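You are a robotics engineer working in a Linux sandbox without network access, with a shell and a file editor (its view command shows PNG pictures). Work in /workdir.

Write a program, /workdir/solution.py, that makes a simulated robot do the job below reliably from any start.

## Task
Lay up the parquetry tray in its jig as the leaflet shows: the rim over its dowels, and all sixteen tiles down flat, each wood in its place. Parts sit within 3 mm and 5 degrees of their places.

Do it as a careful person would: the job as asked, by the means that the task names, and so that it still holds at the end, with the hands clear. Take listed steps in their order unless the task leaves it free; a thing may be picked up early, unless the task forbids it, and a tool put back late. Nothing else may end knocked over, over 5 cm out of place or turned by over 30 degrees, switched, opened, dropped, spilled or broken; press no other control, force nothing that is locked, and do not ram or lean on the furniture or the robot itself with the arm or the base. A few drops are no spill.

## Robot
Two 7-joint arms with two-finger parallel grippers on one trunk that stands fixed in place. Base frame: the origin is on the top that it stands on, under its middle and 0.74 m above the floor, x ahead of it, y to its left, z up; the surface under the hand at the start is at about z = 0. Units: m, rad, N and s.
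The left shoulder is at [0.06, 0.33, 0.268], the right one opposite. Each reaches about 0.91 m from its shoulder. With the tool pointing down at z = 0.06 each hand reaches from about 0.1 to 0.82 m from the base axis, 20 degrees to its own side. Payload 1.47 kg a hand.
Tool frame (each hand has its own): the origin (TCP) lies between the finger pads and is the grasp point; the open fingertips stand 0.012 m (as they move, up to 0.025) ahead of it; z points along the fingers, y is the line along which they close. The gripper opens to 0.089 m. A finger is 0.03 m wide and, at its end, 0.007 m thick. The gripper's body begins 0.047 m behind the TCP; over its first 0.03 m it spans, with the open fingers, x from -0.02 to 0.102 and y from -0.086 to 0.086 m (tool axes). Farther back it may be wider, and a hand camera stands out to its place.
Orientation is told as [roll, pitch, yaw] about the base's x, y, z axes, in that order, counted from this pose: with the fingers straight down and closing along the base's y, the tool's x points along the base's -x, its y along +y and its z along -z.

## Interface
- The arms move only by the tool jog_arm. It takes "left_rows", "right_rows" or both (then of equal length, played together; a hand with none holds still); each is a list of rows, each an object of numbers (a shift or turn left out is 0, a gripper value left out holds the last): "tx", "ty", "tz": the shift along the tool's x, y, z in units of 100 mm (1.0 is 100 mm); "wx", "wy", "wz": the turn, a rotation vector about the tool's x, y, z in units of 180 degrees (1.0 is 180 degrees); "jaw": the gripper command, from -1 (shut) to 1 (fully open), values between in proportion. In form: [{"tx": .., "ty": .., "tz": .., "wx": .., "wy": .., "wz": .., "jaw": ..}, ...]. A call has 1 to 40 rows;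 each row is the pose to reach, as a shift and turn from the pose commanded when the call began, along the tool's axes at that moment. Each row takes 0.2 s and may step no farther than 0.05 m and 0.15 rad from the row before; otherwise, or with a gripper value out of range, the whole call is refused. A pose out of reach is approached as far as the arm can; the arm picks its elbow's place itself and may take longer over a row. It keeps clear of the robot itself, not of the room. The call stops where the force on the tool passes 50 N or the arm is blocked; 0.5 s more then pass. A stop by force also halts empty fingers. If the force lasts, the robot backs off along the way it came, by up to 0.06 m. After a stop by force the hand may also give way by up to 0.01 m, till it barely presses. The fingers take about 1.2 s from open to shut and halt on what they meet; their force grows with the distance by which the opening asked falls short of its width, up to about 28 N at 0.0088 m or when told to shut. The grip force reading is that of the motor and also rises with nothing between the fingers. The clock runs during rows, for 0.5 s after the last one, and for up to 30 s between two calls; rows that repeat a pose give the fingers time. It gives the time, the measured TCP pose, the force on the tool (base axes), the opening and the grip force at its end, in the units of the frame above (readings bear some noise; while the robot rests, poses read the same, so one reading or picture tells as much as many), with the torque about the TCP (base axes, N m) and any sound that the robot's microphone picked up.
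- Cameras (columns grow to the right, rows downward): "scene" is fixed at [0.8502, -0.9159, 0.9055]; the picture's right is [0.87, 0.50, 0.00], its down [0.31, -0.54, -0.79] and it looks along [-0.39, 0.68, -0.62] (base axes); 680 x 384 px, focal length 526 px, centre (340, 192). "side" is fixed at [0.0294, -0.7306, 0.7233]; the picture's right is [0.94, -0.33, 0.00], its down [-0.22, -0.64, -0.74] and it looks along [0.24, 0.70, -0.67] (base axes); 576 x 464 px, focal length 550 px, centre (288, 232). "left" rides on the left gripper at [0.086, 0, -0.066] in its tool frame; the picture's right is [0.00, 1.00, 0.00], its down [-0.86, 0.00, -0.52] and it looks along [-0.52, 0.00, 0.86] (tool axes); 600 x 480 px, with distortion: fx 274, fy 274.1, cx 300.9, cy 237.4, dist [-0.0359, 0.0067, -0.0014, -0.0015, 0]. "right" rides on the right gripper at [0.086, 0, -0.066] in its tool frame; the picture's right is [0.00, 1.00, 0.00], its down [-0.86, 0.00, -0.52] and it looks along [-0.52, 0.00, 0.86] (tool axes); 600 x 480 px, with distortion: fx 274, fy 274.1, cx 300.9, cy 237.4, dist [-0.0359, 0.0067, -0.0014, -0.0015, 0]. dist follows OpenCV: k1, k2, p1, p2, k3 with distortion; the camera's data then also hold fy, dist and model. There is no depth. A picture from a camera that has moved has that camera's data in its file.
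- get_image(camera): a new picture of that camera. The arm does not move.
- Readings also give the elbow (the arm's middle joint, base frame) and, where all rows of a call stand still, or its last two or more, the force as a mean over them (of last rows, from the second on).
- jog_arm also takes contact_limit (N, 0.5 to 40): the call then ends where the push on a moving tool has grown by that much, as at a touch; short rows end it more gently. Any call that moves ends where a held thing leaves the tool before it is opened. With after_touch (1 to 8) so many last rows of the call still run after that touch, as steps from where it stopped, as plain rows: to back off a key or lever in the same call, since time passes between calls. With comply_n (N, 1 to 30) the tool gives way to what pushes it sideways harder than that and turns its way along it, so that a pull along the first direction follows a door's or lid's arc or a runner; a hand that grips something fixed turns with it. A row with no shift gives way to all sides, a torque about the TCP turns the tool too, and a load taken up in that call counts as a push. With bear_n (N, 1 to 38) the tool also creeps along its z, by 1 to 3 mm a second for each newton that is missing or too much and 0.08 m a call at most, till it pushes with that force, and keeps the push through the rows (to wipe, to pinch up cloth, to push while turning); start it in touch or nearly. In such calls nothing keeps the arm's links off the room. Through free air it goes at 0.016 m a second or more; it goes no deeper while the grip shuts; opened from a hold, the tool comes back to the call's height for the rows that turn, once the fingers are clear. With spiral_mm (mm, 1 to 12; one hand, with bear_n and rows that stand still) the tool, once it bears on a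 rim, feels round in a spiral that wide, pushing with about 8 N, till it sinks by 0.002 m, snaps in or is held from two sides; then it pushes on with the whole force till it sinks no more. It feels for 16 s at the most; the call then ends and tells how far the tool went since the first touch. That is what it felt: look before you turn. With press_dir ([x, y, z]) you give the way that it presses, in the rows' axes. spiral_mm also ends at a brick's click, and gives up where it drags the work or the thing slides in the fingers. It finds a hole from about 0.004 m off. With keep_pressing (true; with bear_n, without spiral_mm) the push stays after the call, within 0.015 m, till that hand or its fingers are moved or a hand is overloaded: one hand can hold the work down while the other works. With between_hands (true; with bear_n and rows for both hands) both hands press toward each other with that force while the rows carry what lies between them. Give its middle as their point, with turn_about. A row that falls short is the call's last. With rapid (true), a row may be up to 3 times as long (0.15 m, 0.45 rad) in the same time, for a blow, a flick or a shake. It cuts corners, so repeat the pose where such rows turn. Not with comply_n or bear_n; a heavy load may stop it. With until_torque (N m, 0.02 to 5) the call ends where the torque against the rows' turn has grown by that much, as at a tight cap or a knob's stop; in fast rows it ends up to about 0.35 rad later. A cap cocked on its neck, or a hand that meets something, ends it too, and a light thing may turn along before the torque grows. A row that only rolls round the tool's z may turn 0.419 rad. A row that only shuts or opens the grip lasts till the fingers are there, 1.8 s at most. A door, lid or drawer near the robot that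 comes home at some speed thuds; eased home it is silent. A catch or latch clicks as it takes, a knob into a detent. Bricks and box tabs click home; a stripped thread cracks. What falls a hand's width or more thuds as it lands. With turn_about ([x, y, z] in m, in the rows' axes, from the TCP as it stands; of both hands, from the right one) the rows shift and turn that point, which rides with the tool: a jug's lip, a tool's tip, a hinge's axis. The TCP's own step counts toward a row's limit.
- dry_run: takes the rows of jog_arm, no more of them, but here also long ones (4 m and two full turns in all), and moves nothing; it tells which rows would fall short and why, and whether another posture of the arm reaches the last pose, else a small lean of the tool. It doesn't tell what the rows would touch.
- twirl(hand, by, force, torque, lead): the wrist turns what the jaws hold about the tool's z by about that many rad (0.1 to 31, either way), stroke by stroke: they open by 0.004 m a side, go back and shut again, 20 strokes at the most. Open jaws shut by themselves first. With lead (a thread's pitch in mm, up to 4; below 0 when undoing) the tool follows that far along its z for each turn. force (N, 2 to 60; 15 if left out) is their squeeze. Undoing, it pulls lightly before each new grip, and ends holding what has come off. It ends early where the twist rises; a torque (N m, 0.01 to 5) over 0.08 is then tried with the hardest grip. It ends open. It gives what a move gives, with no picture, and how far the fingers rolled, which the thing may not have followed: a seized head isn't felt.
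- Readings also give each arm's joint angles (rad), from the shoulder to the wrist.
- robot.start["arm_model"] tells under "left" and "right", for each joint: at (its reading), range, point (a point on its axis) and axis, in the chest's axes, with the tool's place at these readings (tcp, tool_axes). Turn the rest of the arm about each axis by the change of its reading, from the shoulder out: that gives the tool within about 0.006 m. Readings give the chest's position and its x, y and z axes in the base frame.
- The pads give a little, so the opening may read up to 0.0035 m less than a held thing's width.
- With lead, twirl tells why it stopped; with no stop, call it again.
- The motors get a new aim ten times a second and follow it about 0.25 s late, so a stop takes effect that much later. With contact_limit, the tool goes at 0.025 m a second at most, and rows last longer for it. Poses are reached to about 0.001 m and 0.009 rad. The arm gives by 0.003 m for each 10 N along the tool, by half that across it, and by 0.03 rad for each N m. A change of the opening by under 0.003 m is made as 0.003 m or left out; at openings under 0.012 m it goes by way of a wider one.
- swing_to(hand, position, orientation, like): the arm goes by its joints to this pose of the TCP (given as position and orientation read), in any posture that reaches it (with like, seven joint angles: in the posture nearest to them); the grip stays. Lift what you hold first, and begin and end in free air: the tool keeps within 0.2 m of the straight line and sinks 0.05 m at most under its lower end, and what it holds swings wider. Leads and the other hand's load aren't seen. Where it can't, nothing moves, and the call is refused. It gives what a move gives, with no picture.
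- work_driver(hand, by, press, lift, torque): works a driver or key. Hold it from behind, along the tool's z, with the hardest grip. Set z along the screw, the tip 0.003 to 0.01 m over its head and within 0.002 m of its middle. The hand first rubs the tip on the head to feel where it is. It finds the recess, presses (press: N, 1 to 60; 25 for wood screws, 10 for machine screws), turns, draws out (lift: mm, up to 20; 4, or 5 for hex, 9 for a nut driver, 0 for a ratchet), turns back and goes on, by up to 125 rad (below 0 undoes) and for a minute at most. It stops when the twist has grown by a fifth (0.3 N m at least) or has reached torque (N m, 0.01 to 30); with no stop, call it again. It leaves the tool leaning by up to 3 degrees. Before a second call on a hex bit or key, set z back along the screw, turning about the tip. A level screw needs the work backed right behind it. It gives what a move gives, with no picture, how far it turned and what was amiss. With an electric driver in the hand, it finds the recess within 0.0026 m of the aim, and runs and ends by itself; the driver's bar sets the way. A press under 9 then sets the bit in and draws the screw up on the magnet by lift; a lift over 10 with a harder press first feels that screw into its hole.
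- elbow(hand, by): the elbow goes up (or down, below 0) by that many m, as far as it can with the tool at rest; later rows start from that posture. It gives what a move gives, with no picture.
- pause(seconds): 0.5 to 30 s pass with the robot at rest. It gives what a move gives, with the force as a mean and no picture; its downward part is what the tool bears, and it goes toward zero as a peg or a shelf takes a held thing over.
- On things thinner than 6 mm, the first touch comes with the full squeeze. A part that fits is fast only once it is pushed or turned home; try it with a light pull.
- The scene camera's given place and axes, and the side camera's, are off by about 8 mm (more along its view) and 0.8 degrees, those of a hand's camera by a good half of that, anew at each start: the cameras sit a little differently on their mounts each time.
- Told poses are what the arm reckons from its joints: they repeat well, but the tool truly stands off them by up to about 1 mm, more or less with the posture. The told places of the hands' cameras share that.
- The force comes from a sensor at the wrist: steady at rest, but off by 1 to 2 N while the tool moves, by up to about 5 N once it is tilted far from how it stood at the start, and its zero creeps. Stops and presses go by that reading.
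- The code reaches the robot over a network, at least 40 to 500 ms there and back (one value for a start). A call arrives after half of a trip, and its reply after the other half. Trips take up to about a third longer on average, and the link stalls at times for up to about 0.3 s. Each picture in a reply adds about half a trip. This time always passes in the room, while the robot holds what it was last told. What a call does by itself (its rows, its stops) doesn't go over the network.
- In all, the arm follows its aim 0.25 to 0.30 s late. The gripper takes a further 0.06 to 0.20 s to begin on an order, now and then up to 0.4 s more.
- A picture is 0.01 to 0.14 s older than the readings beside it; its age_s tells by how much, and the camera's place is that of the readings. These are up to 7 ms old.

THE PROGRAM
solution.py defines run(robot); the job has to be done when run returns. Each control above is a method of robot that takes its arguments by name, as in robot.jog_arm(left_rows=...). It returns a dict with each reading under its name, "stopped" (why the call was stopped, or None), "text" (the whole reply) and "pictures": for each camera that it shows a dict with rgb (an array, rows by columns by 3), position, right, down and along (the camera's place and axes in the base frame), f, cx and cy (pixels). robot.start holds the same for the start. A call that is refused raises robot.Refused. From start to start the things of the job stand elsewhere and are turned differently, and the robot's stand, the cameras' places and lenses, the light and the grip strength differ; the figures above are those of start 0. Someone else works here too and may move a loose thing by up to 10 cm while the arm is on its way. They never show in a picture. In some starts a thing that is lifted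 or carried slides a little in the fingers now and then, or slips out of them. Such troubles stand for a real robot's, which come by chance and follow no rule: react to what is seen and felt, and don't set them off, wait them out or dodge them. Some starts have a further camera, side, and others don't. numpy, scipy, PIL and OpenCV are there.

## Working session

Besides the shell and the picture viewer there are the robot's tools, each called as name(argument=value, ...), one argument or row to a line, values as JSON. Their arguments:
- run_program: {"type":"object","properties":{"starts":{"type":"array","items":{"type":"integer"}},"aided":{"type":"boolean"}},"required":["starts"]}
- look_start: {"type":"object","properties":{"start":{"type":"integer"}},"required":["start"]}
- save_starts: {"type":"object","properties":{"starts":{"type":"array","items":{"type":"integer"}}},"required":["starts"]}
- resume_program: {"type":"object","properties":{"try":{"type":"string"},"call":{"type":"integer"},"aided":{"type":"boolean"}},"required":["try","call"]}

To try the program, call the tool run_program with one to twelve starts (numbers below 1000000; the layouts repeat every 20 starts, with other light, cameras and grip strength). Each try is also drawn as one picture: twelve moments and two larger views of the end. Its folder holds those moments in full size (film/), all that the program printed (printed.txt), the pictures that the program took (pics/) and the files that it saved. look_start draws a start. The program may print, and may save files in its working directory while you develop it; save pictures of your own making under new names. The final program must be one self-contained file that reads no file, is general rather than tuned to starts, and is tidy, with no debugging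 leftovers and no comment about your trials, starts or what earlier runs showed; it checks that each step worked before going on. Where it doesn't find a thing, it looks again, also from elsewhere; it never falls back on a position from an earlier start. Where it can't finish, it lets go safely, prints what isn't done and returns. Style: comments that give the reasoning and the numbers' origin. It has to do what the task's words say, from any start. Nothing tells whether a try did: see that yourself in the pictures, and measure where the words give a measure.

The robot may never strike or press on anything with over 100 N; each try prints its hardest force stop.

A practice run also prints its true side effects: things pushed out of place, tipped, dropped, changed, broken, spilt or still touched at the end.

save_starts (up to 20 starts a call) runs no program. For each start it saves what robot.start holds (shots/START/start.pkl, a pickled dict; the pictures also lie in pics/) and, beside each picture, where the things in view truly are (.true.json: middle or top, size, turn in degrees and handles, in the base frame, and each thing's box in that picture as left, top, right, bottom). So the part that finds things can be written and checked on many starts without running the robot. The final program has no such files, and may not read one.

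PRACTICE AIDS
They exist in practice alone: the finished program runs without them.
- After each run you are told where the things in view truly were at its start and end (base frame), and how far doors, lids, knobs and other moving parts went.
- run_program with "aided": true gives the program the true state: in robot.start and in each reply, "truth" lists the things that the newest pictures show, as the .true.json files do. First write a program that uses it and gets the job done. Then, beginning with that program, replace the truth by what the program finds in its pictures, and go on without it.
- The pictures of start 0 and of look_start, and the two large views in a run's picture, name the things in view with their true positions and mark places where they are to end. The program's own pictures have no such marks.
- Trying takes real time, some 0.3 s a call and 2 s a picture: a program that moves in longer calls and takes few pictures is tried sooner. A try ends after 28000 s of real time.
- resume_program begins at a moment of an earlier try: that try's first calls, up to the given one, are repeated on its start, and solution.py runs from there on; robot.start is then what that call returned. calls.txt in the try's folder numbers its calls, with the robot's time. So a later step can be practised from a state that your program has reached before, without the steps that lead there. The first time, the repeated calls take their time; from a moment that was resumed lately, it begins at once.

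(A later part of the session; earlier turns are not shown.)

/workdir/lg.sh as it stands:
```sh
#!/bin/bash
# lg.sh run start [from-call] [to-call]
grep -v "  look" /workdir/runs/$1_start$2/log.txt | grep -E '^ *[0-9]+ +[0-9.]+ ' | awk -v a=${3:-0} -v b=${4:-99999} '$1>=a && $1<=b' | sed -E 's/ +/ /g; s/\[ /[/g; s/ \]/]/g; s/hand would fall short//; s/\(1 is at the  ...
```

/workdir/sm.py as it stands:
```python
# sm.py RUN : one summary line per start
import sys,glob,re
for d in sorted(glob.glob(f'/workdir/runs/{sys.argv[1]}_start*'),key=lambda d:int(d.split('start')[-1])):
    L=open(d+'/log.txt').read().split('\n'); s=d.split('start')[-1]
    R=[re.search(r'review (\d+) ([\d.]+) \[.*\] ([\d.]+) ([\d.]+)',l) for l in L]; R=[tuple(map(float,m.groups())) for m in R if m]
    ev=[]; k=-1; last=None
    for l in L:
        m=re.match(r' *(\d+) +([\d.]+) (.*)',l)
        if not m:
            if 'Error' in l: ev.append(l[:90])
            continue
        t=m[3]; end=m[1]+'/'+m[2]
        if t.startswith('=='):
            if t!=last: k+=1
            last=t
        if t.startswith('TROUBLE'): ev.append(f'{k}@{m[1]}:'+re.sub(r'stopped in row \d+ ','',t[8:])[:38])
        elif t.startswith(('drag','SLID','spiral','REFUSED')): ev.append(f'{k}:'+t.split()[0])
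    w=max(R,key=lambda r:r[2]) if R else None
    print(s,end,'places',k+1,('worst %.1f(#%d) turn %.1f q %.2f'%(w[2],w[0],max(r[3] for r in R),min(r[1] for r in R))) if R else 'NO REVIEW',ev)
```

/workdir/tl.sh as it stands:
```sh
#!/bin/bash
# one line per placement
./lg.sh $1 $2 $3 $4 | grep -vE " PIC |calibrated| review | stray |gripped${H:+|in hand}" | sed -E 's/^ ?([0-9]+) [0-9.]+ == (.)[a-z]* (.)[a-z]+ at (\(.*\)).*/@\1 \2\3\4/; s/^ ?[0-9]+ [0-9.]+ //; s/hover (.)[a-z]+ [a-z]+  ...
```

```bash
cd /workdir; python3 sm.py 016; H=1 ./tl.sh 016 7 | sed -n '3,5p' | cut -c1-500; ./tl.sh 016 14 | sed -n '2,9p' | cut -c1-300; H=1 ./tl.sh 016 3 | sed -n '16,23p' | cut -c1-400
```

```text
3 966/2073.1 places 20 NO REVIEW ['0:spiral', '18:drag', '19@457:the tile is not to be seen in its plac', '19:drag', '19:drag', '19@498:the fingers did not close on it', '19:drag', '19:drag', '19:drag', '19:drag', '19@568:the fingers did not close on it', '19:drag', '19@597:the fingers did not close on it', '19:drag', '19:drag', '19:drag', '19:drag', '19:drag', '19:drag', '19:drag', '19:drag', '19@709:no part for it could be taken up', '19:drag', '19:drag', '19:drag', '19:drag', '19:drag', '19:drag', '19:drag', '19:drag', '19@823:no part for it could be taken up', '19:drag', '19:drag', '19:drag', '19:drag', '19:drag', '19:drag', '19:drag', '19:drag', '19@935:no part for it could be taken up', '19:drag', '19:drag', '19@966:there is nothing under the fingers']
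7 517/796.3 places 20 worst 1.9(#17) turn 1.7 q 0.62 ['0@50:it slipped out of the fingers', '0:SLID', '0:SLID', '1:spiral', '2:spiral', '6:SLID', '8:SLID', '16:SLID']
8 492/996.9 places 20 worst 1.9(#17) turn 2.4 q 0.67 ['0:SLID', '0:spiral', '9@211:it slipped out of the fingers', '11@262:it slipped out of the fingers', '15:SLID', '18@421:it slipped out of the fingers', '18:SLID']
14 253/472.8 places 5 NO REVIEW ['-1@23:the right arm fell short', '4@129:the fingers did not close on it', '4@145:the fingers did not close on it', '4@159:the fingers did not close on it', '4@173:the fingers did not close on it', '4@190:the fingers did not close on it', '4@209:the fingers did not close on it', '4@230:the fingers did not close on it', '4@253:the fingers did not close on it']
62 or(96, 0) detour [320. 0. 140.] 90.00 r[440 34]T90 SLID 0.95 [-0.49 -0.63 -35.58] l[490 398]T0 SLID 0.97 [0.83 2.5 0.03] dT0.2 S 0.93 [-0.62 -0.15 -5.33]
108 or(-96, 0) l[485 -110]T0 dT24.73 STOP it sank and bears agai spiral [-0.06 -0.02 0.13] [0.3 0.3 0.9] S 0.94 [0.05 -0.02 -1.13]
123 oe(0, 146) l[337 490]T0 dT26. STOP it sank and bears agai spiral [-0.62 -0.08 0.3] [-0.4 0.5 1.] S 0.96 [0.13 0.2 4.37]
72 or(96, 0) l[414 331]T0 h0.98 0.4 dT0.2 S 0.97 [0.42 -0.43 -0.92]
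85 or(-96, 0) l[424 145]T21 h0.85 0.7 dT-0.03 S 0.90 [0.43 0.06 5.46]
97 oe(0, 146) l[204 773]T0 h0.98 1.3 dF-0.71 S 0.87 [0.17 -0.13 6.04]
110 oe(0, -146) l[326 -267]T0 h0.97 1.0 dT-0.39 S 0.91 [0.28 0.3 0.99]
122 mt(-65, 62) l[335 583]T21 TROUBLE the fingers did not close on it hunt maple tile [335.84 583.75] (array([335.45, 579.62, -0.09]), 52, 3)
139 mt(-65, 62) l[335 580]T21 TROUBLE the fingers did not close on it hunt maple tile [335. 580.24] (array([334.46, 576.93, -0.02]), 45, 1)
153 mt(-65, 62) l[334 577]T21 TROUBLE the fingers did not close on it hunt maple tile [334.01 577.24] (array([331.93, 574.7 , -0.05]), 36, 1)
167 mt(-65, 62) l[256 484]T21 STOP the held thing left th TROUBLE the fingers did not close on it hunt maple tile [256.58 484.3] (array([253.63, 476.99, 0.59]), 47, 2)
276 ct(-43, -25) r[313 -314]T0 dF0.29 cF3:5.8 cT7:9.3 S 0.97 [0.27 1.91] -1.14
291 wt(-65, -62) l[121 123]T0 cT3:3.9 dF-0.11 pT3.84 S 1.00 [-1.47 0.45] -0.41
316 mt(65, -62) r[385 -341]T0 cT3:3.5 dF-0.11 pT2.16 S 1.00 [1.84 -0.22] 0.55
346 ct(0, -100) detour [290. -480. 0.] 20.00 r[188 -435]T20 r[289 -480]T0 dF-0.01 pT2.79 S 1.00 [3.03 -0.91] -0.17 pT1.01 S 1.00 [-0.84 -1.37] -0.01
385 mt(-22, -62) drag [162.54 -325.82 0.] [50. 0. 0.] t-0.13 hunt maple tile [162.54 -325.82] (array([212.25, -326.28, 0.1]), -87, 1) detour [370. -320. 0.] 35.00 r[211 -325]T35 r[370 -319]T0 r[370 -319]T0 dF0.29 cT0:2.6 cT0:0.6 S 0.86 [-0.75 -1.87] -0.77 t0.10
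427 wt(22, -62) detour [210. 120. 0.] 35.00 l[159 247]T35 l[210 121]T0 l[210 120]T0 dF0.39 S 0.40 [-0.05 1.48] 3.01 TROUBLE the tile is not to be seen in its place hunt walnut tile [331.6 -160.88] (array([331.38, -163.91, 22.25]), 119, 2)
468 wt(22, -62) drag [331.38 -163.91 22.25] [-19.13 46.19 0.] t-3.05 hunt walnut tile [331.38 -163.91] (array([331.98, -160.88, 23.95]), 120, 2) drag [331.98 -160.88 23.95] [-19.13 46.19 0.] t-5.05 hunt walnut tile [331.98 -160.88] (array([332.08, -160.45, 24.36]), 120, 3) detour [490. -160. 0.] 5.00 r[332 -160]T5 TROUBLE the fingers did not close on it hunt walnut tile [332.12 -160.82] (array([33
510 wt(22, -62) drag [331.12 -160.93 22.49] [-19.13 46.19 0.] t-3.39 hunt walnut tile [331.12 -160.93] (array([331.83, -160.25, 23.77]), -60, 1) drag [331.83 -160.25 23.77] [-19.13 46.19 0.] t-4.47 hunt walnut tile [331.83 -160.25] (array([328.05, -159.91, 21.71]), 118, 8) drag [328.05 -159.91 21.71] [-19.13 46.19 0.] t-2.51 hunt walnut tile [328.05 -159.91] (array([330.95, -161.1 , 22.77]), -61, 
```

```bash
cd /workdir && ls && wc -l src/*.py && cat build.sh && cat src/a_geom.py src/b_kit.py
```

```text
__pycache__
body.py
build.sh
col.py
col2.py
dims.py
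e1.py
e2.py
e3.py
e4.py
ed.py
explib.py
kin.py
lg.sh
log.txt
maps.py
mkres.py
mont.py
off.py
pics
rec.py
runs
shots
sm.py
snap.pkl
solution.py
sp.py
src
src_v1
src_v2
start0
t1.py
t10.py
t11.py
t2.py
t3.py
t4.py
t5.py
t6.py
t7.py
t8.py
t9.py
tab.py
tl.sh
tv.py
vis0.py
vis1.py
   232 src/a_geom.py
   136 src/b_kit.py
   412 src/c_vision.py
   262 src/d_arm.py
   313 src/e_scene.py
   493 src/f_job.py
    36 src/x_drag.py
    21 src/x_drop.py
    38 src/x_exp.py
    20 src/x_prof.py
    14 src/x_state.py
    43 src/z_dev.py
  2020 total
#!/bin/bash
cd /workdir; cat src/a_geom.py src/b_kit.py src/c_vision.py src/d_arm.py src/e_scene.py src/f_job.py $@ src/z_dev.py > solution.py; python3 -m py_compile solution.py && wc -l solution.py
"""Lay up the parquetry tray: two rails and two ends over the dowels, then sixteen tiles.

Units are metres, radians and newtons; a pose is a 4 x 4 matrix in the base frame.
"""
import collections
import functools
import itertools

import cv2
import numpy as np
from scipy.spatial.transform import Rotation

# ------------------------------------------------------------------------------ geometry

MM = 0.001
DEG = np.pi / 180
SIN60 = np.sqrt(3) / 2
UP = np.array([0.0, 0.0, 1.0])


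def frame(position=(0, 0, 0), axes=np.eye(3)):
    pose = np.eye(4)
    pose[:3, :3], pose[:3, 3] = axes, position
    return pose


def flat(x=0.0, y=0.0, z=0.0, yaw=0.0):
    c, s = np.cos(yaw), np.sin(yaw)
    return frame((x, y, z), [[c, -s, 0], [s, c, 0], [0, 0, 1]])


def nudge(twist):
    """The pose for a shift and a rotation vector."""
    return frame(twist[:3], cv2.Rodrigues(np.array(twist[3:], float))[0])


def twist_of(pose):
    return np.r_[pose[:3, 3], Rotation.from_matrix(pose[:3, :3]).as_rotvec()]


def inverse(pose):
    return frame(-pose[:3, :3].T @ pose[:3, 3], pose[:3, :3].T)


def apply(pose, points):
    return np.asarray(points) @ pose[:3, :3].T + pose[:3, 3]


def shifted(pose, x=0.0, y=0.0, z=0.0):
    return frame(pose[:3, 3] + (x, y, z), pose[:3, :3])


def yaw_of(pose):
    return np.arctan2(pose[1, 0], pose[0, 0])


def wrap(angle, period=2 * np.pi):
    return (angle + period / 2) % period - period / 2


def unit(vectors):
    return vectors / np.maximum(np.linalg.norm(vectors, axis=-1, keepdims=True), 1e-12)


def apart(a, b):
    """The level distance between two poses."""
    return np.linalg.norm(a[:2, 3] - b[:2, 3])


def unlike(a, b):
    """How far two poses differ: the larger of the shift and of the turn on a 40 mm arm."""
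    twist = twist_of(inverse(a) @ b)
    return max(np.linalg.norm(twist[:3]), 0.04 * np.linalg.norm(twist[3:]))


def cheapest(options, extra=lambda *option: 0):
    """Of options (cost, ...), the one whose cost plus `extra` is least; None if none is finite.
    The extra cost is slow to work out, so it is asked only of those that may still win."""
    best, least = None, np.inf
    for cost, *option in sorted(options, key=lambda option: option[0]):
        if cost >= least:
            break
        cost += extra(*option)
        if cost < least:
            best, least = (cost, *option), cost
    return best


def box(x0, x1, y0, y1):
    return [(x0, y0), (x1, y0), (x1, y1), (x0, y1)]


def circle(centre, radius, count=16):
    angles = np.arange(count) * 2 * np.pi / count
    return np.add(centre, radius * np.c_[np.cos(angles), np.sin(angles)])


class Prism:
    """A convex outline drawn out from z0 to z1, with its edges rounded."""

    def __init__(self, outline, z0, z1, rounding=0.5 * MM, joint=None, foot=True):
        """`joint` numbers a side that lies against another prism and so shows no edge.
        Without `foot`, the lower edges are hidden or too faint to be used."""
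        self.outline, self.top, self.rounding = np.array(outline, float), z1, rounding
        count = len(self.outline)
        along = unit(np.roll(self.outline, -1, 0) - self.outline)
        out = np.c_[along[:, 1], -along[:, 0], np.zeros(count)]
        out *= np.sign(cv2.contourArea(self.outline.astype(np.float32), True))
        self.normals = np.vstack([out, UP, -UP])
        self.offsets = np.r_[(out[:, :2] * self.outline).sum(1), z1, -z0]
        before = np.roll(out, 1, 0)
        core = np.c_[self.outline, np.zeros(count)]
        core -= rounding * (out + before) / (1 + (out * before).sum(1, keepdims=True))
        high, low = core + (z1 - rounding) * UP, core + (z0 + rounding) * UP
        edges = []
        for i in range(count):
            j = (i + 1) % count
            if i != joint:
                edges.append((high[i], high[j], out[i], UP, count < 16))
                if foot:
                    edges.append((low[i], low[j], out[i], -UP, False))
                if j != joint and (foot or count == 16):
                    edges.append((low[j], high[j], out[i], out[j], False))
        self.start, self.end, self.face_a, self.face_b, self.crease = map(np.array, zip(*edges))

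    def distance(self, points):
        """How far points lie outside (a lower bound; below zero inside)."""
        return (points @ self.normals.T - self.offsets).max(-1)

    def hides(self, eye, points, grow):
        """Whether the lines of sight pass through the prism, grown sideways. Its top is
        taken as 2 mm lower, so that it hides no edge that lies level with it."""
        offsets = self.offsets + np.r_[np.full(len(self.outline), grow), -2 * MM, 0]
        rate = (points - eye) @ self.normals.T
        reach = (offsets - self.normals @ eye) / np.where(rate == 0, 1e-12, rate)
        enter = np.where(rate < 0, reach, 0).max(1)
        return enter < np.minimum(np.where(rate >= 0, reach, 1).min(1), 1)

    def edge_points(self, eye, spacing):
        """Points, tangents and weights along the edges that show from the eye, `spacing`
        rad apart. A rounded crease shows less sharply than an outline, and counts half."""
        sight = unit(eye - self.start)
        a, b = (sight * self.face_a).sum(1), (sight * self.face_b).sum(1)
        outline = (a > 0) != (b > 0)
        counts = np.linalg.norm(sight - unit(eye - self.end), axis=1) / spacing
        # Long edges get ten points at most, so that a part's short ends count as well.
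        counts = np.clip(counts.astype(int), len(self.outline) == 16, 10)
        counts *= outline | (self.crease & (np.minimum(a, b) > 0.1))
        index = np.repeat(np.arange(len(counts)), counts)
        share = np.concatenate([(np.arange(n) + 0.75) / (n + 0.5) for n in counts])
        span = (self.end - self.start)[index]
        points = self.start[index] + span * share[:, None]
        middle = unit(self.face_a + self.face_b)[index]
        grazed = unit(np.cross(span, points - eye))
        grazed *= np.sign((grazed * middle).sum(1, keepdims=True))
        points += self.rounding * np.where(outline[index, None], grazed, middle)
        return points, unit(span), np.where(outline[index], 1.0, 0.5)


class Part:
    """A rigid thing at a pose: prisms, and the mouths of holes as (x, y, z)."""

    def __init__(self, kind, pose, wood=None):
        self.kind, self.pose, self.wood = kind, pose, wood
        self.prisms, self.holes = SHAPES[kind], HOLES.get(kind, ())
        self.outlines = [prism.outline for prism in self.prisms]
        self.corners = np.vstack([prism.start for prism in self.prisms])
        self.score = 0.0        # how well its outline matched when it was last seen,
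        self.range = np.inf     # and from how far that was

    @property
    def tilt(self):
        return np.arccos(min(self.pose[2, 2], 1))

    @property
    def astray(self):
        """Whether it lies any other way than flat on the table."""
        return self.pose[2, 3] > 3 * MM or self.tilt > 4 * DEG

    @property
    def on_its_side(self):
        return self.kind == 'rail' and abs(self.pose[2, 1]) > 0.7

    def body(self, shares=(0.3, 0.7)):
        """Points halfway up inside it, at these shares of the way from its middle outward."""
        points = []
        for prism in self.prisms:
            middle = prism.outline.mean(0)
            points += [np.r_[middle + share * (corner - middle), prism.top / 2]
                       for share in shares for corner in prism.outline]
        return np.array(points)

    def distance(self, points):
        points = apply(inverse(self.pose), points)
        return min(prism.distance(points).min() for prism in self.prisms)

    def hides(self, eye, points, grow=1 * MM):
        back = inverse(self.pose)
        eye, points = apply(back, eye), apply(back, points)
        return np.any([prism.hides(eye, points, grow) for prism in self.prisms], axis=0)

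    def edge_points(self, eye, spacing):
        eye, found = apply(inverse(self.pose), eye), []
        for prism in self.prisms:
            points, tangents, weights = prism.edge_points(eye, spacing)
            for other in self.prisms:
                if other is not prism and len(points):
                    weights = weights * ~other.hides(eye, points, 1 * MM)
            found.append((points, tangents, weights))
        ring = np.c_[circle((0, 0), 1), np.zeros(16)]
        for hole in self.holes:
            if unit(eye - hole)[2] > 0.3:
                found.append((hole + HOLE_RADIUS * ring, np.cross(UP, ring), np.ones(16)))
        points, tangents, weights = map(np.concatenate, zip(*found))
        shown = weights > 0
        return (apply(self.pose, points[shown]), tangents[shown] @ self.pose[:3, :3].T,
                weights[shown])


def clearance(points, parts):
    return min((part.distance(points) for part in parts), default=np.inf)


def overlap(a, b):
    """Whether two parts, seen from above, share more than 3 square centimetres."""
    return apart(a.pose, b.pose) < 0.25 and any(
        cv2.intersectConvexConvex(*(
            cv2.convexHull(apply(part.pose, prism.start)[:, :2].astype(np.float32) / MM)
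            for part, prism in ((a, one), (b, other))))[0] > 300
        for one in a.prisms for other in b.prisms)


# ------------------------------------------------------------------------------- the kit
# Sizes are those of the parts as the hand cameras measure them. The tray is a hexagon on a
# triangular lattice of 50 mm, whose rows lie 43.3 mm apart; the tiles are 0.3 mm smaller.

PITCH = 50 * MM
ROW = PITCH * SIN60
TILE_SIDE = 49.7 * MM
TILE_WIDTH = TILE_SIDE * SIN60
TILE_HEIGHT = 14 * MM
RIM_WIDTH, RIM_HEIGHT = 18 * MM, 26 * MM
MITRE = RIM_WIDTH / np.sqrt(3)
BOARD_TOP, FLOOR, DOWEL_TOP = 9 * MM, 19 * MM, 44 * MM
HOLE_RADIUS = 4.4 * MM
RAIL_HALF, LEG = 85.25 * MM, 120.8 * MM

# The jig's x points away from the robot and its y along the tray. A rail's x runs along it
# and its y to the inner side. An end's origin is its outer corner, its x points outward.
RAIL_AT, END_AT = 95.85 * MM, 146.2 * MM
DOWELS = [(i * x, j * y) for x, y in ((RAIL_AT, 50 * MM), (47.8 * MM, 108.15 * MM))
          for i in (1, -1) for j in (1, -1)]


def leg_point(side, along, inward):
    return along * np.array([-0.5, side * SIN60]) + inward * np.array([-SIN60, -side * 0.5])


HANDLE = [(-20 * MM, -37 * MM), (21 * MM, -31 * MM), (21 * MM, 31 * MM), (-20 * MM, 37 * MM)]
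SHAPES = {
    'jig': [Prism(box(-0.125, 0.125, -0.17, 0.17), 0, BOARD_TOP),
            Prism(MM * np.array([(0, -147.4), (106.2, -86.1), (106.2, 86.1), (0, 147.4),
                                 (-106.2, 86.1), (-106.2, -86.1)]), BOARD_TOP, FLOOR, foot=False)]
           + [Prism(circle(at, 4 * MM), FLOOR, DOWEL_TOP, 1 * MM, foot=False) for at in DOWELS],
    'tile': [Prism(TILE_SIDE * np.array([(SIN60, 0), (0, 0.5), (-SIN60, 0), (0, -0.5)]),
                   0, TILE_HEIGHT, 1 * MM)],
    'rail': [Prism([(-RAIL_HALF, -RIM_WIDTH / 2), (RAIL_HALF, -RIM_WIDTH / 2),
                    (RAIL_HALF - MITRE, RIM_WIDTH / 2), (MITRE - RAIL_HALF, RIM_WIDTH / 2)],
                   0, RIM_HEIGHT)],
    'end': [Prism([leg_point(side, 0, 0), leg_point(side, LEG, 0),
                   leg_point(side, LEG - MITRE, RIM_WIDTH), leg_point(side, MITRE, RIM_WIDTH)],
                  0, RIM_HEIGHT, joint=3) for side in (1, -1)],
}
HOLES = {'rail': [np.array([side * 50 * MM, 0, RIM_HEIGHT]) for side in (1, -1)],
         'end': [np.r_[leg_point(side, LEG / 2, RIM_WIDTH / 2), RIM_HEIGHT] for side in (1, -1)]}

# The leaflet stands like a tent: 425 mm wide, its face leaning back by 30 degrees to a ridge
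# 270 mm high. The prism lies on its side, with its origin in the middle of the front foot.
LEAFLET_HALF = 0.213
SHAPES['leaflet'] = [Prism([(0, 0), (0.3, 0), (0.15, 0.27)], -LEAFLET_HALF, LEAFLET_HALF)]
ON_ITS_SIDE = nudge([0, 0, 0, 90 * DEG, 0, 0])
LEAFLET_STRIP = box(0, 0.025, -LEAFLET_HALF, LEAFLET_HALF)

WIDTH = {'tile': TILE_WIDTH, 'rail': RIM_WIDTH, 'end': RIM_WIDTH}
HEIGHT = {'tile': TILE_HEIGHT, 'rail': RIM_HEIGHT, 'end': RIM_HEIGHT}

RIM_PLACES = [('rail', flat(RAIL_AT, 0, FLOOR, 90 * DEG)),
              ('rail', flat(-RAIL_AT, 0, FLOOR, -90 * DEG)),
              ('end', flat(0, END_AT, FLOOR, 90 * DEG)),
              ('end', flat(0, -END_AT, FLOOR, -90 * DEG))]

# How a tile keeps off a wall while it is lowered, and by how much:
OPEN = 'open', 3 * MM           # clear of the arm's errors
WIDE = 'open', 7 * MM           # farther, where a tip would else graze a third wall
GUIDE = 'guide', 3 * MM         # the rim, felt for first, since a tile stands opposite
CORNERED = 'finger', 17 * MM    # the rim, with a finger between; the tile is pushed home after
ENCLOSED = 'slot', 0.0          # there are tiles on both sides

# The pattern, as the leaflet's view from above has it, four tiles to each of its steps 4 to 7.
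# Each line: the wood; the tile's middle, in pitches to the right and rows up; and the two walls
# that it is pressed home against, by the direction toward them (degrees on the leaflet, 0 to
# the right and 90 up). Pressing each tile home gathers all the play for the last ones.
PATTERN = [
    ('maple', -1.25, -1.5, {270: OPEN, 210: CORNERED}),
    ('maple', -1.75, -0.5, {270: OPEN, 210: WIDE}),
    ('walnut', -1.75, 0.5, {150: OPEN, 270: OPEN}),
    ('walnut', -1.25, 1.5, {90: GUIDE, 150: CORNERED}),
    ('maple', -0.25, -1.5, {270: OPEN, 210: OPEN}),
    ('cherry', -1, 0, {150: OPEN, 210: WIDE}),
    ('walnut', -0.25, -0.5, {270: OPEN, 150: OPEN}),
    ('maple', -0.25, 0.5, {270: OPEN, 210: WIDE}),
    ('walnut', -0.25, 1.5, {90: GUIDE, 150: OPEN}),
    ('cherry', 0.5, 1, {210: OPEN, 150: WIDE}),
    ('cherry', 0.5, -1, {150: OPEN, 210: WIDE}),
    ('walnut', 1.25, -1.5, {330: GUIDE, 270: CORNERED}),
    ('maple', 1.25, 1.5, {30: GUIDE, 90: CORNERED}),
    ('cherry', 2, 0, {330: CORNERED, 30: CORNERED}),
    ('maple', 1.25, -0.5, {270: ENCLOSED, 30: ENCLOSED}),
    ('walnut', 1.25, 0.5, {}),
]
# All tiles of one wood lie alike: the direction of their long diagonal on the leaflet.
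GRAIN = {'walnut': 30, 'cherry': 90, 'maple': 150}


def direction(degrees):
    """A direction on the leaflet in the jig's frame: the leaflet's right is the jig's -y."""
    return np.array([np.sin(degrees * DEG), -np.cos(degrees * DEG), 0])


class Place:
    """Where a part belongs, in the jig's frame, and by which way a tile gets there."""

    def __init__(self, kind, pose, wood='oak', walls=()):
        self.kind, self.wood = kind, wood
        self.pose = self.entry = self.release = pose
        self.walls = np.reshape([direction(degrees) for degrees in walls], (-1, 3))
        self.enclosed = kind == 'tile' and all(walls[degrees] is ENCLOSED for degrees in walls)
        self.gaps = []      # (kind, width, the shift that closes it by one and keeps the other)
        for degrees, way in zip(walls, np.linalg.pinv(self.walls).T):
            how, gap = walls[degrees]
            self.gaps.append((how, gap, way))
            self.entry = shifted(self.entry, *(-gap * way))
            if how == 'finger':
                self.release = shifted(self.release, *(-gap * way))

    def way_home(self, pose):
        """The shift that closes what gaps over 2 mm a tile has left, where its back is free.
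        If it lies beyond one wall's place, the other wall will have given way as much."""
        gaps = self.walls @ (self.pose - pose)[:3, 3]
        gaps -= np.min(gaps, initial=0) * (self.release is not self.pose)
        return sum((gap * way for gap, (how, _, way) in zip(gaps, self.gaps)
                    if gap > 2 * MM and how in ('open', 'finger')), np.zeros(3))

    def misfit(self, pose):
        """How far a part lies beside the place, and how far it is turned from it."""
        period = np.pi if self.kind == 'tile' else 2 * np.pi
        return apart(pose, self.pose), abs(wrap(yaw_of(pose) - yaw_of(self.pose), period))

    def __str__(self):
        x, y = self.pose[:2, 3] / MM
        return f'{self.wood} {self.kind} at ({x:.0f}, {y:.0f}) mm in the jig'


PLACES = [Place(kind, pose) for kind, pose in RIM_PLACES] + [
    Place('tile', flat(up * ROW, -right * PITCH, FLOOR, (GRAIN[wood] - 90) * DEG), wood, walls)
    for wood, right, up, walls in PATTERN]
```

```bash
cd /workdir && cat src/c_vision.py
```

```text
# -------------------------------------------------------------------------------- vision

# The hand camera as the task gives it, in the tool frame; calibration corrects it.
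ALONG = unit(np.array([-0.5176, 0, 0.8556]))
MOUNT = frame((0.086, 0, -0.066), np.array([(0, 1, 0), np.cross(ALONG, (0, 1, 0)), ALONG]).T)
HAND_ROW = 415      # below this row of a picture the gripper's body and links begin
EDGE_STEP = 4       # the least change of colour per pixel that counts as an edge
# A wood's colour in a picture over that of the table, in logarithms: its brightness, its red
# over green and its red over blue; and by how much light and shade alter each of the three.
# The rim and the tray's floor both count as oak.
WOODS = {'maple': (0.38, 0.215, 0.45), 'cherry': (-0.2, 0.63, 1.2), 'walnut': (-0.62, 0.44, 0.77),
         'oak': (0.1, 0.355, 0.82)}
WOOD_SPREAD = (0.2, 0.035, 0.07)


def tip_ahead(gap):
    """How far the fingertips stand ahead of the TCP: they swing on links as they open."""
    return MM * np.interp(gap / MM, (0, 22.4, 44.5, 58.1, 75, 88.7),
                          (24.2, 25.2, 23.6, 21.4, 17, 12))


def finger_prisms(gap):
    """What the fingers and their links hide, in the tool frame."""
    tip = tip_ahead(gap)
    return [Prism(box(-0.016, 0.016, side * gap / 2, side * (gap / 2 + thick)),
                  tip - far, tip - near + 2 * MM)
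            for side in (1, -1)
            for thick, near, far in ((0.008, 0, 0.024), (0.016, 0.016, 0.05), (0.05, 0.04, 0.07))]


class View:
    """A picture of a hand camera, with the tool's pose at that moment."""

    def __init__(self, picture, arm):
        self.arm, self.tool, self.fingers = arm, arm.pose, finger_prisms(arm.gap)
        self.image = cv2.GaussianBlur(picture['rgb'].astype(np.float32), (0, 0), 0.7)
        self.focal = np.array([picture['f'], picture.get('fy', picture['f'])])
        self.centre = np.array([picture['cx'], picture['cy']])
        self.distortion = picture.get('dist', np.zeros(5))

    @property
    def camera(self):
        return self.tool @ self.arm.mount

    def project(self, points):
        points = apply(inverse(self.camera), points)
        depth = np.maximum(points[..., 2], 1 * MM)
        x, y = np.clip(points[..., 0] / depth, -2, 2), np.clip(points[..., 1] / depth, -2, 2)
        k1, k2, p1, p2, k3 = self.distortion
        r = x * x + y * y
        scale = 1 + r * (k1 + r * (k2 + r * k3))
        return self.centre + self.focal * np.stack(
            [x * scale + 2 * p1 * x * y + p2 * (r + 2 * x * x),
             y * scale + 2 * p2 * x * y + p1 * (r + 2 * y * y)], -1)

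    def sample(self, pixels):
        """The colours at an (n, m, 2) array of pixels."""
        return cv2.remap(self.image, pixels.astype(np.float32), None, cv2.INTER_LINEAR,
                         borderMode=cv2.BORDER_REPLICATE)

    def shows(self, points, others=()):
        """Which points lie in the picture, hidden by neither the fingers nor other parts."""
        pixels = self.project(points)
        shown = ((pixels > 5) & (pixels < (self.image.shape[1] - 5, HAND_ROW))).all(1)
        in_tool = apply(inverse(self.tool), points)
        for finger in self.fingers:
            shown &= ~finger.hides(self.arm.mount[:3, 3], in_tool, 1.5 * MM)
        for other in others:
            shown &= ~other.hides(self.camera[:3, 3], points)
        return shown

    def edge_errors(self, part, others, window, play=0.0):
        """Compare the part's edges with the picture's, looking `window` pixels to each side.
        A crease counts as met within `play`: from close by, its chamfer shows as a band.

        Returns the edge points, the change of their errors per metre that they move, the
        errors in pixels, and their weights (zero where the picture has no edge)."""
        points, tangents, weights = part.edge_points(self.camera[:3, 3], 3.5 / self.focal[0])
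        shown = self.shows(points, [other for other in others if other is not part])
        points, tangents, weights = points[shown], tangents[shown], weights[shown]
        if not len(points):
            return points, points, weights, weights
        pixels = self.project(points)
        slopes = (self.project(points[:, None] + 1e-4 * np.eye(3)) - pixels[:, None]) / 1e-4
        along = unit((slopes * tangents[:, :, None]).sum(1))
        across = np.c_[-along[:, 1], along[:, 0]]
        offsets = np.arange(-window - 1, window + 1.1, 0.5)
        lines = pixels[:, None] + offsets[:, None] * across[:, None]
        colours = sum(self.sample(lines + k * along[:, None]) for k in (-1, 0, 1)) / 3
        steps = np.linalg.norm(colours[:, 2:] - colours[:, :-2], axis=2)
        before, step, after, offsets = steps[:, :-2], steps[:, 1:-1], steps[:, 2:], offsets[2:-2]
        # Of the peaks, a strong and near one is the likeliest; a parabola gives its middle.
        merit = np.sqrt(step) * np.exp(-0.5 * (offsets / window) ** 2)
        merit *= (step > before) & (step >= after) & (step > EDGE_STEP)
        best = np.arange(len(points)), merit.argmax(1)
        bend = np.minimum(before - 2 * step + after, -1e-6)[best]
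        found = offsets[best[1]] + 0.25 * np.clip((before - after)[best] / bend, -1, 1)
        slopes = (slopes * across[:, None]).sum(2)
        band = play * (weights < 1) * np.linalg.norm(slopes, axis=1)
        weights = weights * np.minimum(step[best] / 15, 1) * (merit[best] > 0)
        slopes[abs(found) < band] = 0
        return points, slopes, np.clip(found, -band, band) - found, weights

    def off_colour(self, colours, wood):
        """By how many spreads colours differ from a wood's."""
        logs = np.log((colours + 4) / (self.arm.table + 4))
        red, green, blue = np.moveaxis(logs, -1, 0)
        look = np.stack([logs.mean(-1), red - green, red - blue], -1)
        return np.linalg.norm((look - WOODS[wood]) / WOOD_SPREAD, axis=-1)

    def wood_of(self, tile, others):
        """The wood whose colour a tile's upper face has; None if it is hidden or like none."""
        spots = np.vstack([circle((0, 0), radius * MM) * (1.5, 1) for radius in (5, 10, 14)])
        spots = apply(tile.pose, np.c_[spots, np.full(len(spots), TILE_HEIGHT)])
        spots = spots[self.shows(spots, [other for other in others if other is not tile])]
        if len(spots) < 9:
            return None
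        colour = np.median(self.sample(self.project(spots)[None])[0], 0)
        wood = min(WOODS, key=lambda wood: self.off_colour(colour, wood))
        return wood if self.off_colour(colour, wood) < 7 else None


def twist_slopes(pose, points, slopes):
    """How edge errors change as the points shift and turn with the given frame."""
    slopes = slopes @ pose[:3, :3]
    return np.c_[slopes, np.cross(apply(inverse(pose), points), slopes)]


def robust_step(jacobian, errors, weights, value, spread, window):
    """One Gauss-Newton step that discounts stray edges and trusts zero within `spread`."""
    prior, step = np.asarray(spread, float) ** -2, np.zeros(len(value))
    for _ in range(6):
        trust = 2 * weights / (1 + ((errors + jacobian @ step) / (0.45 * window)) ** 2) ** 2
        step = -np.linalg.solve(jacobian.T @ (trust[:, None] * jacobian) + np.diag(prior),
                                jacobian.T @ (trust * errors) + prior * value)
    return step


def matched(errors, weights):
    """The share of the expected edge points that the picture bears out."""
    return np.sum((weights > 0) & (abs(errors) < 1.2)) / max(len(errors), 12)


FIXED = 1e-6
LYING = (0.01, 0.01, FIXED, FIXED, FIXED, 0.2)      # a part can only shift and turn on its base
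FALLEN = (0.005, 0.005, 0.005, 0.2, 0.2, 0.2)


def fit(part, views, others, spread=LYING, windows=(7, 5, 4, 3, 2, 2), about=None, play=0.0):
    """Move a part till its edges lie on those of the pictures; return how well they do.
    `spread` is how far it may shift and turn, in the frame `about` (else in its own)."""
    about = part.pose if about is None else about
    relative, twist = inverse(about) @ part.pose, np.zeros(6)
    for window in windows:
        points, slopes, errors, weights = map(np.concatenate, zip(
            *(view.edge_errors(part, others, window, play) for view in views)))
        twist += robust_step(twist_slopes(about @ nudge(twist), points, slopes), errors, weights,
                             twist, spread, window)
        part.pose = about @ nudge(twist) @ relative
    return matched(errors, weights)


def calibrate(arm, jig, views):
    """Find the camera's true mount, and the jig's pose, from views taken all round it.

    The spreads follow the task's figures: a camera sits up to about 10 mm and 0.8 degrees
    off its given place, and a told pose is off by a few tenths of a millimetre."""
    spread = np.r_[[5 * MM] * 2, 10 * MM, [15e-3] * 3, LYING,
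                   ([0.3 * MM] * 3 + [1e-3] * 3) * len(views)]
    value, start, told = np.zeros(len(spread)), jig.pose, [view.tool for view in views]
    for window in (14, 12, 10, 8, 5, 3, 2, 2):
        blocks = []
        for i, view in enumerate(views):
            points, slopes, errors, weights = view.edge_errors(jig, (), window)
            jacobian = np.zeros((len(points), len(value)))
            jacobian[:, :6] = -twist_slopes(view.camera, points, slopes)
            jacobian[:, 6:12] = twist_slopes(jig.pose, points, slopes)
            jacobian[:, 12 + 6 * i:18 + 6 * i] = -twist_slopes(view.tool, points, slopes)
            blocks.append((jacobian, errors, weights))
        jacobian, errors, weights = map(np.concatenate, zip(*blocks))
        value += robust_step(jacobian, errors, weights, value, spread, window)
        arm.mount, jig.pose = MOUNT @ nudge(value[:6]), start @ nudge(value[6:12])
        for view, pose, error in zip(views, told, value[12:].reshape(-1, 6)):
            view.tool = pose @ nudge(error)
    return matched(errors, weights)


# A plan of the table, as far as the arms reach: rows run along x, columns along y.
CELL = 2.5 * MM
CORNER = np.array([-0.15, -1.0])
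GRID = np.stack(np.meshgrid(CORNER[0] + CELL * np.arange(380), CORNER[1] + CELL * np.arange(800),
                            [0.0], indexing='ij'), -1)[:, :, 0]


def blueness(colours):
    return np.log((colours[..., 2] + 8) / (colours[..., 0] + 8))


def table_colour(views):
    """The table is blue, and fills most of what the survey sees within 0.35 m."""
    colours = []
    for view in views:
        points = GRID[::4, ::4].reshape(-1, 3)
        points = points[np.linalg.norm(points[:, :2] - view.camera[:2, 3], axis=1) < 0.35]
        colours.append(view.sample(view.project(points[view.shows(points)])[None])[0])
    colours = np.vstack(colours)
    return np.median(colours[blueness(colours) > np.median(blueness(colours))], 0)


def footprints(view, height):
    """The plan as one view has it: 1 where something of that height stands, -1 on bare
    table, 0 where it can't tell.

    A thing stands on a cell only if the cell's whole column is seen against something that
    isn't table. That takes the slanting view out of the things' outlines."""
    covered = blueness(view.image) < 0.5 * blueness(view.arm.table) - 0.04
    signs = np.where(covered, 1, -1).astype(np.float32)
    signs[HAND_ROW:] = 0
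    for finger in view.fingers:
        pixels = view.project(apply(view.tool, np.vstack([finger.start, finger.end])))
        hull = cv2.convexHull(pixels.astype(np.int32))
        cv2.fillConvexPoly(signs, hull, 0)
        cv2.polylines(signs, [hull], True, 0, 9)
    plan = np.zeros(GRID.shape[:2], np.float32)
    # Farther off than 55 degrees from straight down, things hide too much of each other.
    near = np.linalg.norm(GRID[..., :2] - view.camera[:2, 3], axis=-1) < 1.43 * view.camera[2, 3]
    rows, columns = np.flatnonzero(near.any(1)), np.flatnonzero(near.any(0))
    window = np.s_[rows[0]:rows[-1] + 1, columns[0]:columns[-1] + 1]
    plan[window] = near[window] * np.min([
        cv2.remap(signs, view.project(GRID[window] + z * UP).astype(np.float32), None,
                  cv2.INTER_LINEAR) for z in (1 * MM, height / 2, height - 1 * MM)], 0)
    return plan


def merged_plan(views, height):
    plans = [footprints(view, height) for view in views]
    return sum(plans) / np.maximum(sum(plan != 0 for plan in plans), 1)


def paint(outlines, pose, grow=0.0, shape=GRID.shape[:2], corner=CORNER):
    """A mask of the outlines at that pose, on cells counted from `corner`."""
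    mask = np.zeros(shape, np.uint8)
    for outline in outlines:
        points = np.asarray(outline) @ pose[:2, :2].T + pose[:2, 3]
        cells = np.round(16 * (points - corner)[:, ::-1] / CELL).astype(np.int32)
        cv2.fillConvexPoly(mask, cells, 1, shift=4)
    return cv2.distanceTransform(1 - mask, cv2.DIST_L2, 3) <= grow / CELL


def search(plan, outlines, yaws, least, ignored=()):
    """Poses, best first, where the outlines are covered and a band of table lies round them.
    A perfect match scores 1; half of the band covered, or of the outlines bare, scores 0.5."""
    half = int(max(np.linalg.norm(outline, axis=1).max() for outline in outlines) / CELL) + 5
    shape, corner = (2 * half + 1,) * 2, -half * CELL
    x, y, width, height = cv2.boundingRect((plan > 0).astype(np.uint8))
    if not width:
        return []
    x, y = max(x - 8, 0), max(y - 8, 0)
    plan = plan[y:y + height + 16, x:x + width + 16]
    best, best_yaw = np.full(plan.shape, -1.0), np.zeros(plan.shape)
    for yaw in yaws:
        turn = flat(yaw=yaw)
        inside = paint(outlines, turn, 0, shape, corner)
        band = paint(outlines, turn, 8 * MM, shape, corner) & ~inside
        band &= ~paint(ignored, turn, 4 * MM, shape, corner)
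        kernel = (inside / inside.sum() - band / band.sum()).astype(np.float32) / 2
        score = cv2.filter2D(plan, -1, kernel, borderType=cv2.BORDER_CONSTANT)
        best_yaw[score > best], best = yaw, np.maximum(score, best)
    found = []
    while best.max() > least:
        row, column = np.unravel_index(best.argmax(), best.shape)
        place = CORNER + CELL * np.array([row + y, column + x])
        found.append((best[row, column], flat(*place, yaw=best_yaw[row, column])))
        cv2.circle(best, (int(column), int(row)), int(0.035 / CELL), -1, -1)
    return found


def lookup(image, pixels):
    """An image's values at the nearest pixels; beyond its edge, those of the edge."""
    columns, rows = np.moveaxis(np.round(pixels).astype(int), -1, 0)
    return image[np.clip(rows, 0, image.shape[0] - 1), np.clip(columns, 0, image.shape[1] - 1)]


class StraySearch:
    """Finds a part that has fallen, however it came to lie. Random poses are set down on what
    is known to be there, and those that agree best with the pictures are improved."""

    RANDOM = np.random.default_rng(0)

    def __init__(self, lost, views, others):
        self.lost, self.views, self.others = lost, views, others
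        self.middle = lost.body().mean(0)
        start, end, self.face_a, self.face_b = (
            np.vstack([getattr(prism, name) for prism in lost.prisms])
            for name in ('start', 'end', 'face_a', 'face_b'))
        self.edges = start[:, None] + (end - start)[:, None] * np.linspace(0.1, 0.9, 4)[:, None]
        self.skin = np.vstack([lost.corners, *self.edges])
        # Things are drawn 3 mm smaller, so that a part lying against one isn't lifted onto it.
        self.ground = np.zeros(GRID.shape[:2])
        for other in others:
            for prism in other.prisms if other.tilt < 4 * DEG else ():
                mask = cv2.erode(paint([prism.outline], other.pose).astype(np.uint8), None)
                self.ground = np.maximum(self.ground, mask * (other.pose[2, 3] + prism.top))
        self.wood, self.field = [], []
        for view in views:
            inside = np.zeros(view.image.shape[:2], bool)
            inside[1:HAND_ROW, 1:-1] = True
            wood = np.clip(2 - view.off_colour(view.image, lost.wood) / 3, 0, 1)
            self.wood.append(np.where(inside, wood, 0.3))
            # An edge as a complex number with twice its angle, so that both flanks add up.
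            dx, dy = (cv2.Sobel(view.image, -1, *order) / 4 for order in ((1, 0), (0, 1)))
            field = ((dx + 1j * dy) ** 2).sum(2)
            field *= inside / (abs(field) + (2.5 * EDGE_STEP) ** 2)
            # The upper edges of what is known to be there are no evidence.
            known = np.zeros(field.shape, np.uint8)
            for other in others:
                for prism in other.prisms if other.kind != 'leaflet' else ():
                    top = np.c_[prism.outline, np.full(len(prism.outline), prism.top)]
                    pixels = view.project(apply(other.pose, top))
                    cv2.polylines(known, [np.round(pixels).astype(np.int32)], True, 1, 6)
            self.field.append(field * (1 - known))

    def placed(self, points, poses):
        return points @ np.swapaxes(poses[:, :3, :3], 1, 2) + poses[:, None, :3, 3]

    def poses(self, spots, turns):
        """The poses with the part's middle over these spots, turned so and set down."""
        poses = np.tile(np.eye(4), (len(spots), 1, 1))
        poses[:, :3, :3] = turns.as_matrix()
        poses[:, :2, 3] = spots - turns.apply(self.middle)[:, :2]
        skin = self.placed(self.skin, poses)
        under = lookup(self.ground, (skin[..., 1::-1] - CORNER[::-1]) / CELL)
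        poses[:, 2, 3] = (under - skin[..., 2]).max(1)
        return poses

    def colour(self, poses):
        points = self.placed(self.lost.body(), poses)
        return np.mean([lookup(wood, view.project(points)).mean(1)
                        for view, wood in zip(self.views, self.wood)], 0)

    def scores(self, poses, blur):
        points, total, length = self.placed(self.edges.reshape(-1, 3), poses), 0, 1e-9
        for view, field in zip(self.views, self.field):
            field = blur * (cv2.GaussianBlur(field.real, (0, 0), blur)
                            + 1j * cv2.GaussianBlur(field.imag, (0, 0), blur))
            eyes = ((view.camera[:3, 3] - poses[:, :3, 3])[:, None] @ poses[:, :3, :3])
            sight = eyes - self.edges[:, 0]
            shown = np.maximum((sight * self.face_a).sum(2), (sight * self.face_b).sum(2)) > 0
            pixels = view.project(points).reshape(len(poses), -1, 4, 2)
            span = (pixels[:, :, -1] - pixels[:, :, 0]) @ (1, 1j) + 1e-9
            weight = shown * np.sqrt(abs(span))
            agreement = -(lookup(field, pixels).mean(2) * (abs(span) / span) ** 2).real
            total, length = total + (weight * agreement).sum(1), length + weight.sum(1)
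        return total / length + 0.4 * self.colour(poses)

    def guesses(self, centre, count):
        """Spots within 0.15 m of the centre, and turns. Half lie level. Tiles spin as they
        fall; the long parts mostly keep their heading, but a rail may roll onto any face."""
        random, kind = self.RANDOM, self.lost.kind
        spots = centre[:2, 3] + random.uniform(-0.15, 0.15, (count, 2))
        yaws = random.normal(yaw_of(self.lost.pose), np.pi if kind == 'tile' else 0.6, count)
        rolls = random.integers(4 if kind == 'rail' else 1, size=count) * np.pi / 2
        tilts = random.choice((0, 0, 0, 0.15, 0.3, 0.7), (count, 1)) * (1, 1, 0)
        tilts *= random.normal(size=(count, 3)) * (1 if kind == 'tile' else 0.4)
        return spots, (Rotation.from_rotvec(tilts)
                       * Rotation.from_euler('ZX', np.c_[yaws, rolls]))

    def improved(self, poses, blur, shift, turn, tries=24):
        """Each pose, or the best of some random changes to it; and the scores."""
        count = len(poses)
        sizes = self.RANDOM.normal(size=(count, tries, 5)) * self.RANDOM.random((count, tries, 1))
        sizes[:, 0] = 0
        sizes, poses = sizes.reshape(-1, 5), np.repeat(poses, tries, 0)
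        poses = self.poses(self.placed(self.middle[None], poses)[:, 0, :2] + shift * sizes[:, :2],
                           Rotation.from_rotvec(turn * sizes[:, 2:])
                           * Rotation.from_matrix(poses[:, :3, :3]))
        scores = self.scores(poses, blur).reshape(count, tries)
        return poses[np.arange(count) * tries + scores.argmax(1)], scores.max(1)

    def find(self, centre, likely=()):
        """The part as it lies now, or None. The `likely` poses are tried in any case."""
        poses, turn = [], 0.3 if self.lost.kind == 'tile' else 0.12
        for _ in range(16):
            guesses = self.poses(*self.guesses(centre, 20000))
            guesses = guesses[np.argsort(-self.colour(guesses))[:5000]]
            poses.extend(guesses[np.argsort(-self.scores(guesses, 4))[:30]])
        poses = np.array(poses)
        for blur, keep in ((4, 400), (3, 300), (3, 200), (2, 150), (2, 150), (1.5, 150)):
            poses, scores = self.improved(poses, blur, 2 * MM * blur, turn * blur / 4)
            poses = poses[np.argsort(-scores)[:keep]]
        # The best few of each cluster are fitted to the edges.
        starts, found = [], []
        for pose in poses:
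            if len(starts) < 15 and sum(apart(pose, start) < 15 * MM for start in starts) < 4:
                starts.append(pose)
        for start in starts + list(likely):
            part = Part(self.lost.kind, start, self.lost.wood)
            quality = fit(part, self.views, self.others, FALLEN, (4, 3, 2, 2))
            colour = self.colour(part.pose[None])[0]
            room = clearance(apply(part.pose, np.vstack([self.skin, part.body()])), self.others)
            log('  stray', part.pose[:3, 3] / MM, yaw_of(part.pose) / DEG, part.tilt / DEG, quality, colour, room / MM)
            if quality > 0.55 and colour > 0.55 and room > -3.5 * MM:
                found.append((-quality - colour / 2, part))
        return self.righted(cheapest(found)[1]) if found else None

    def righted(self, part):
        """Tiles and rails look the same turned over end for end. Of the two poses, take that
        with the top upward, or for a rail on its side that with the heading that it had."""
        if (part.pose[:3, 0] @ self.lost.pose[:3, 0] if part.on_its_side else part.pose[2, 2]) < 0:
            part.pose = part.pose @ nudge([0, 0, HEIGHT[part.kind], 0, np.pi, 0])
        return part
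```

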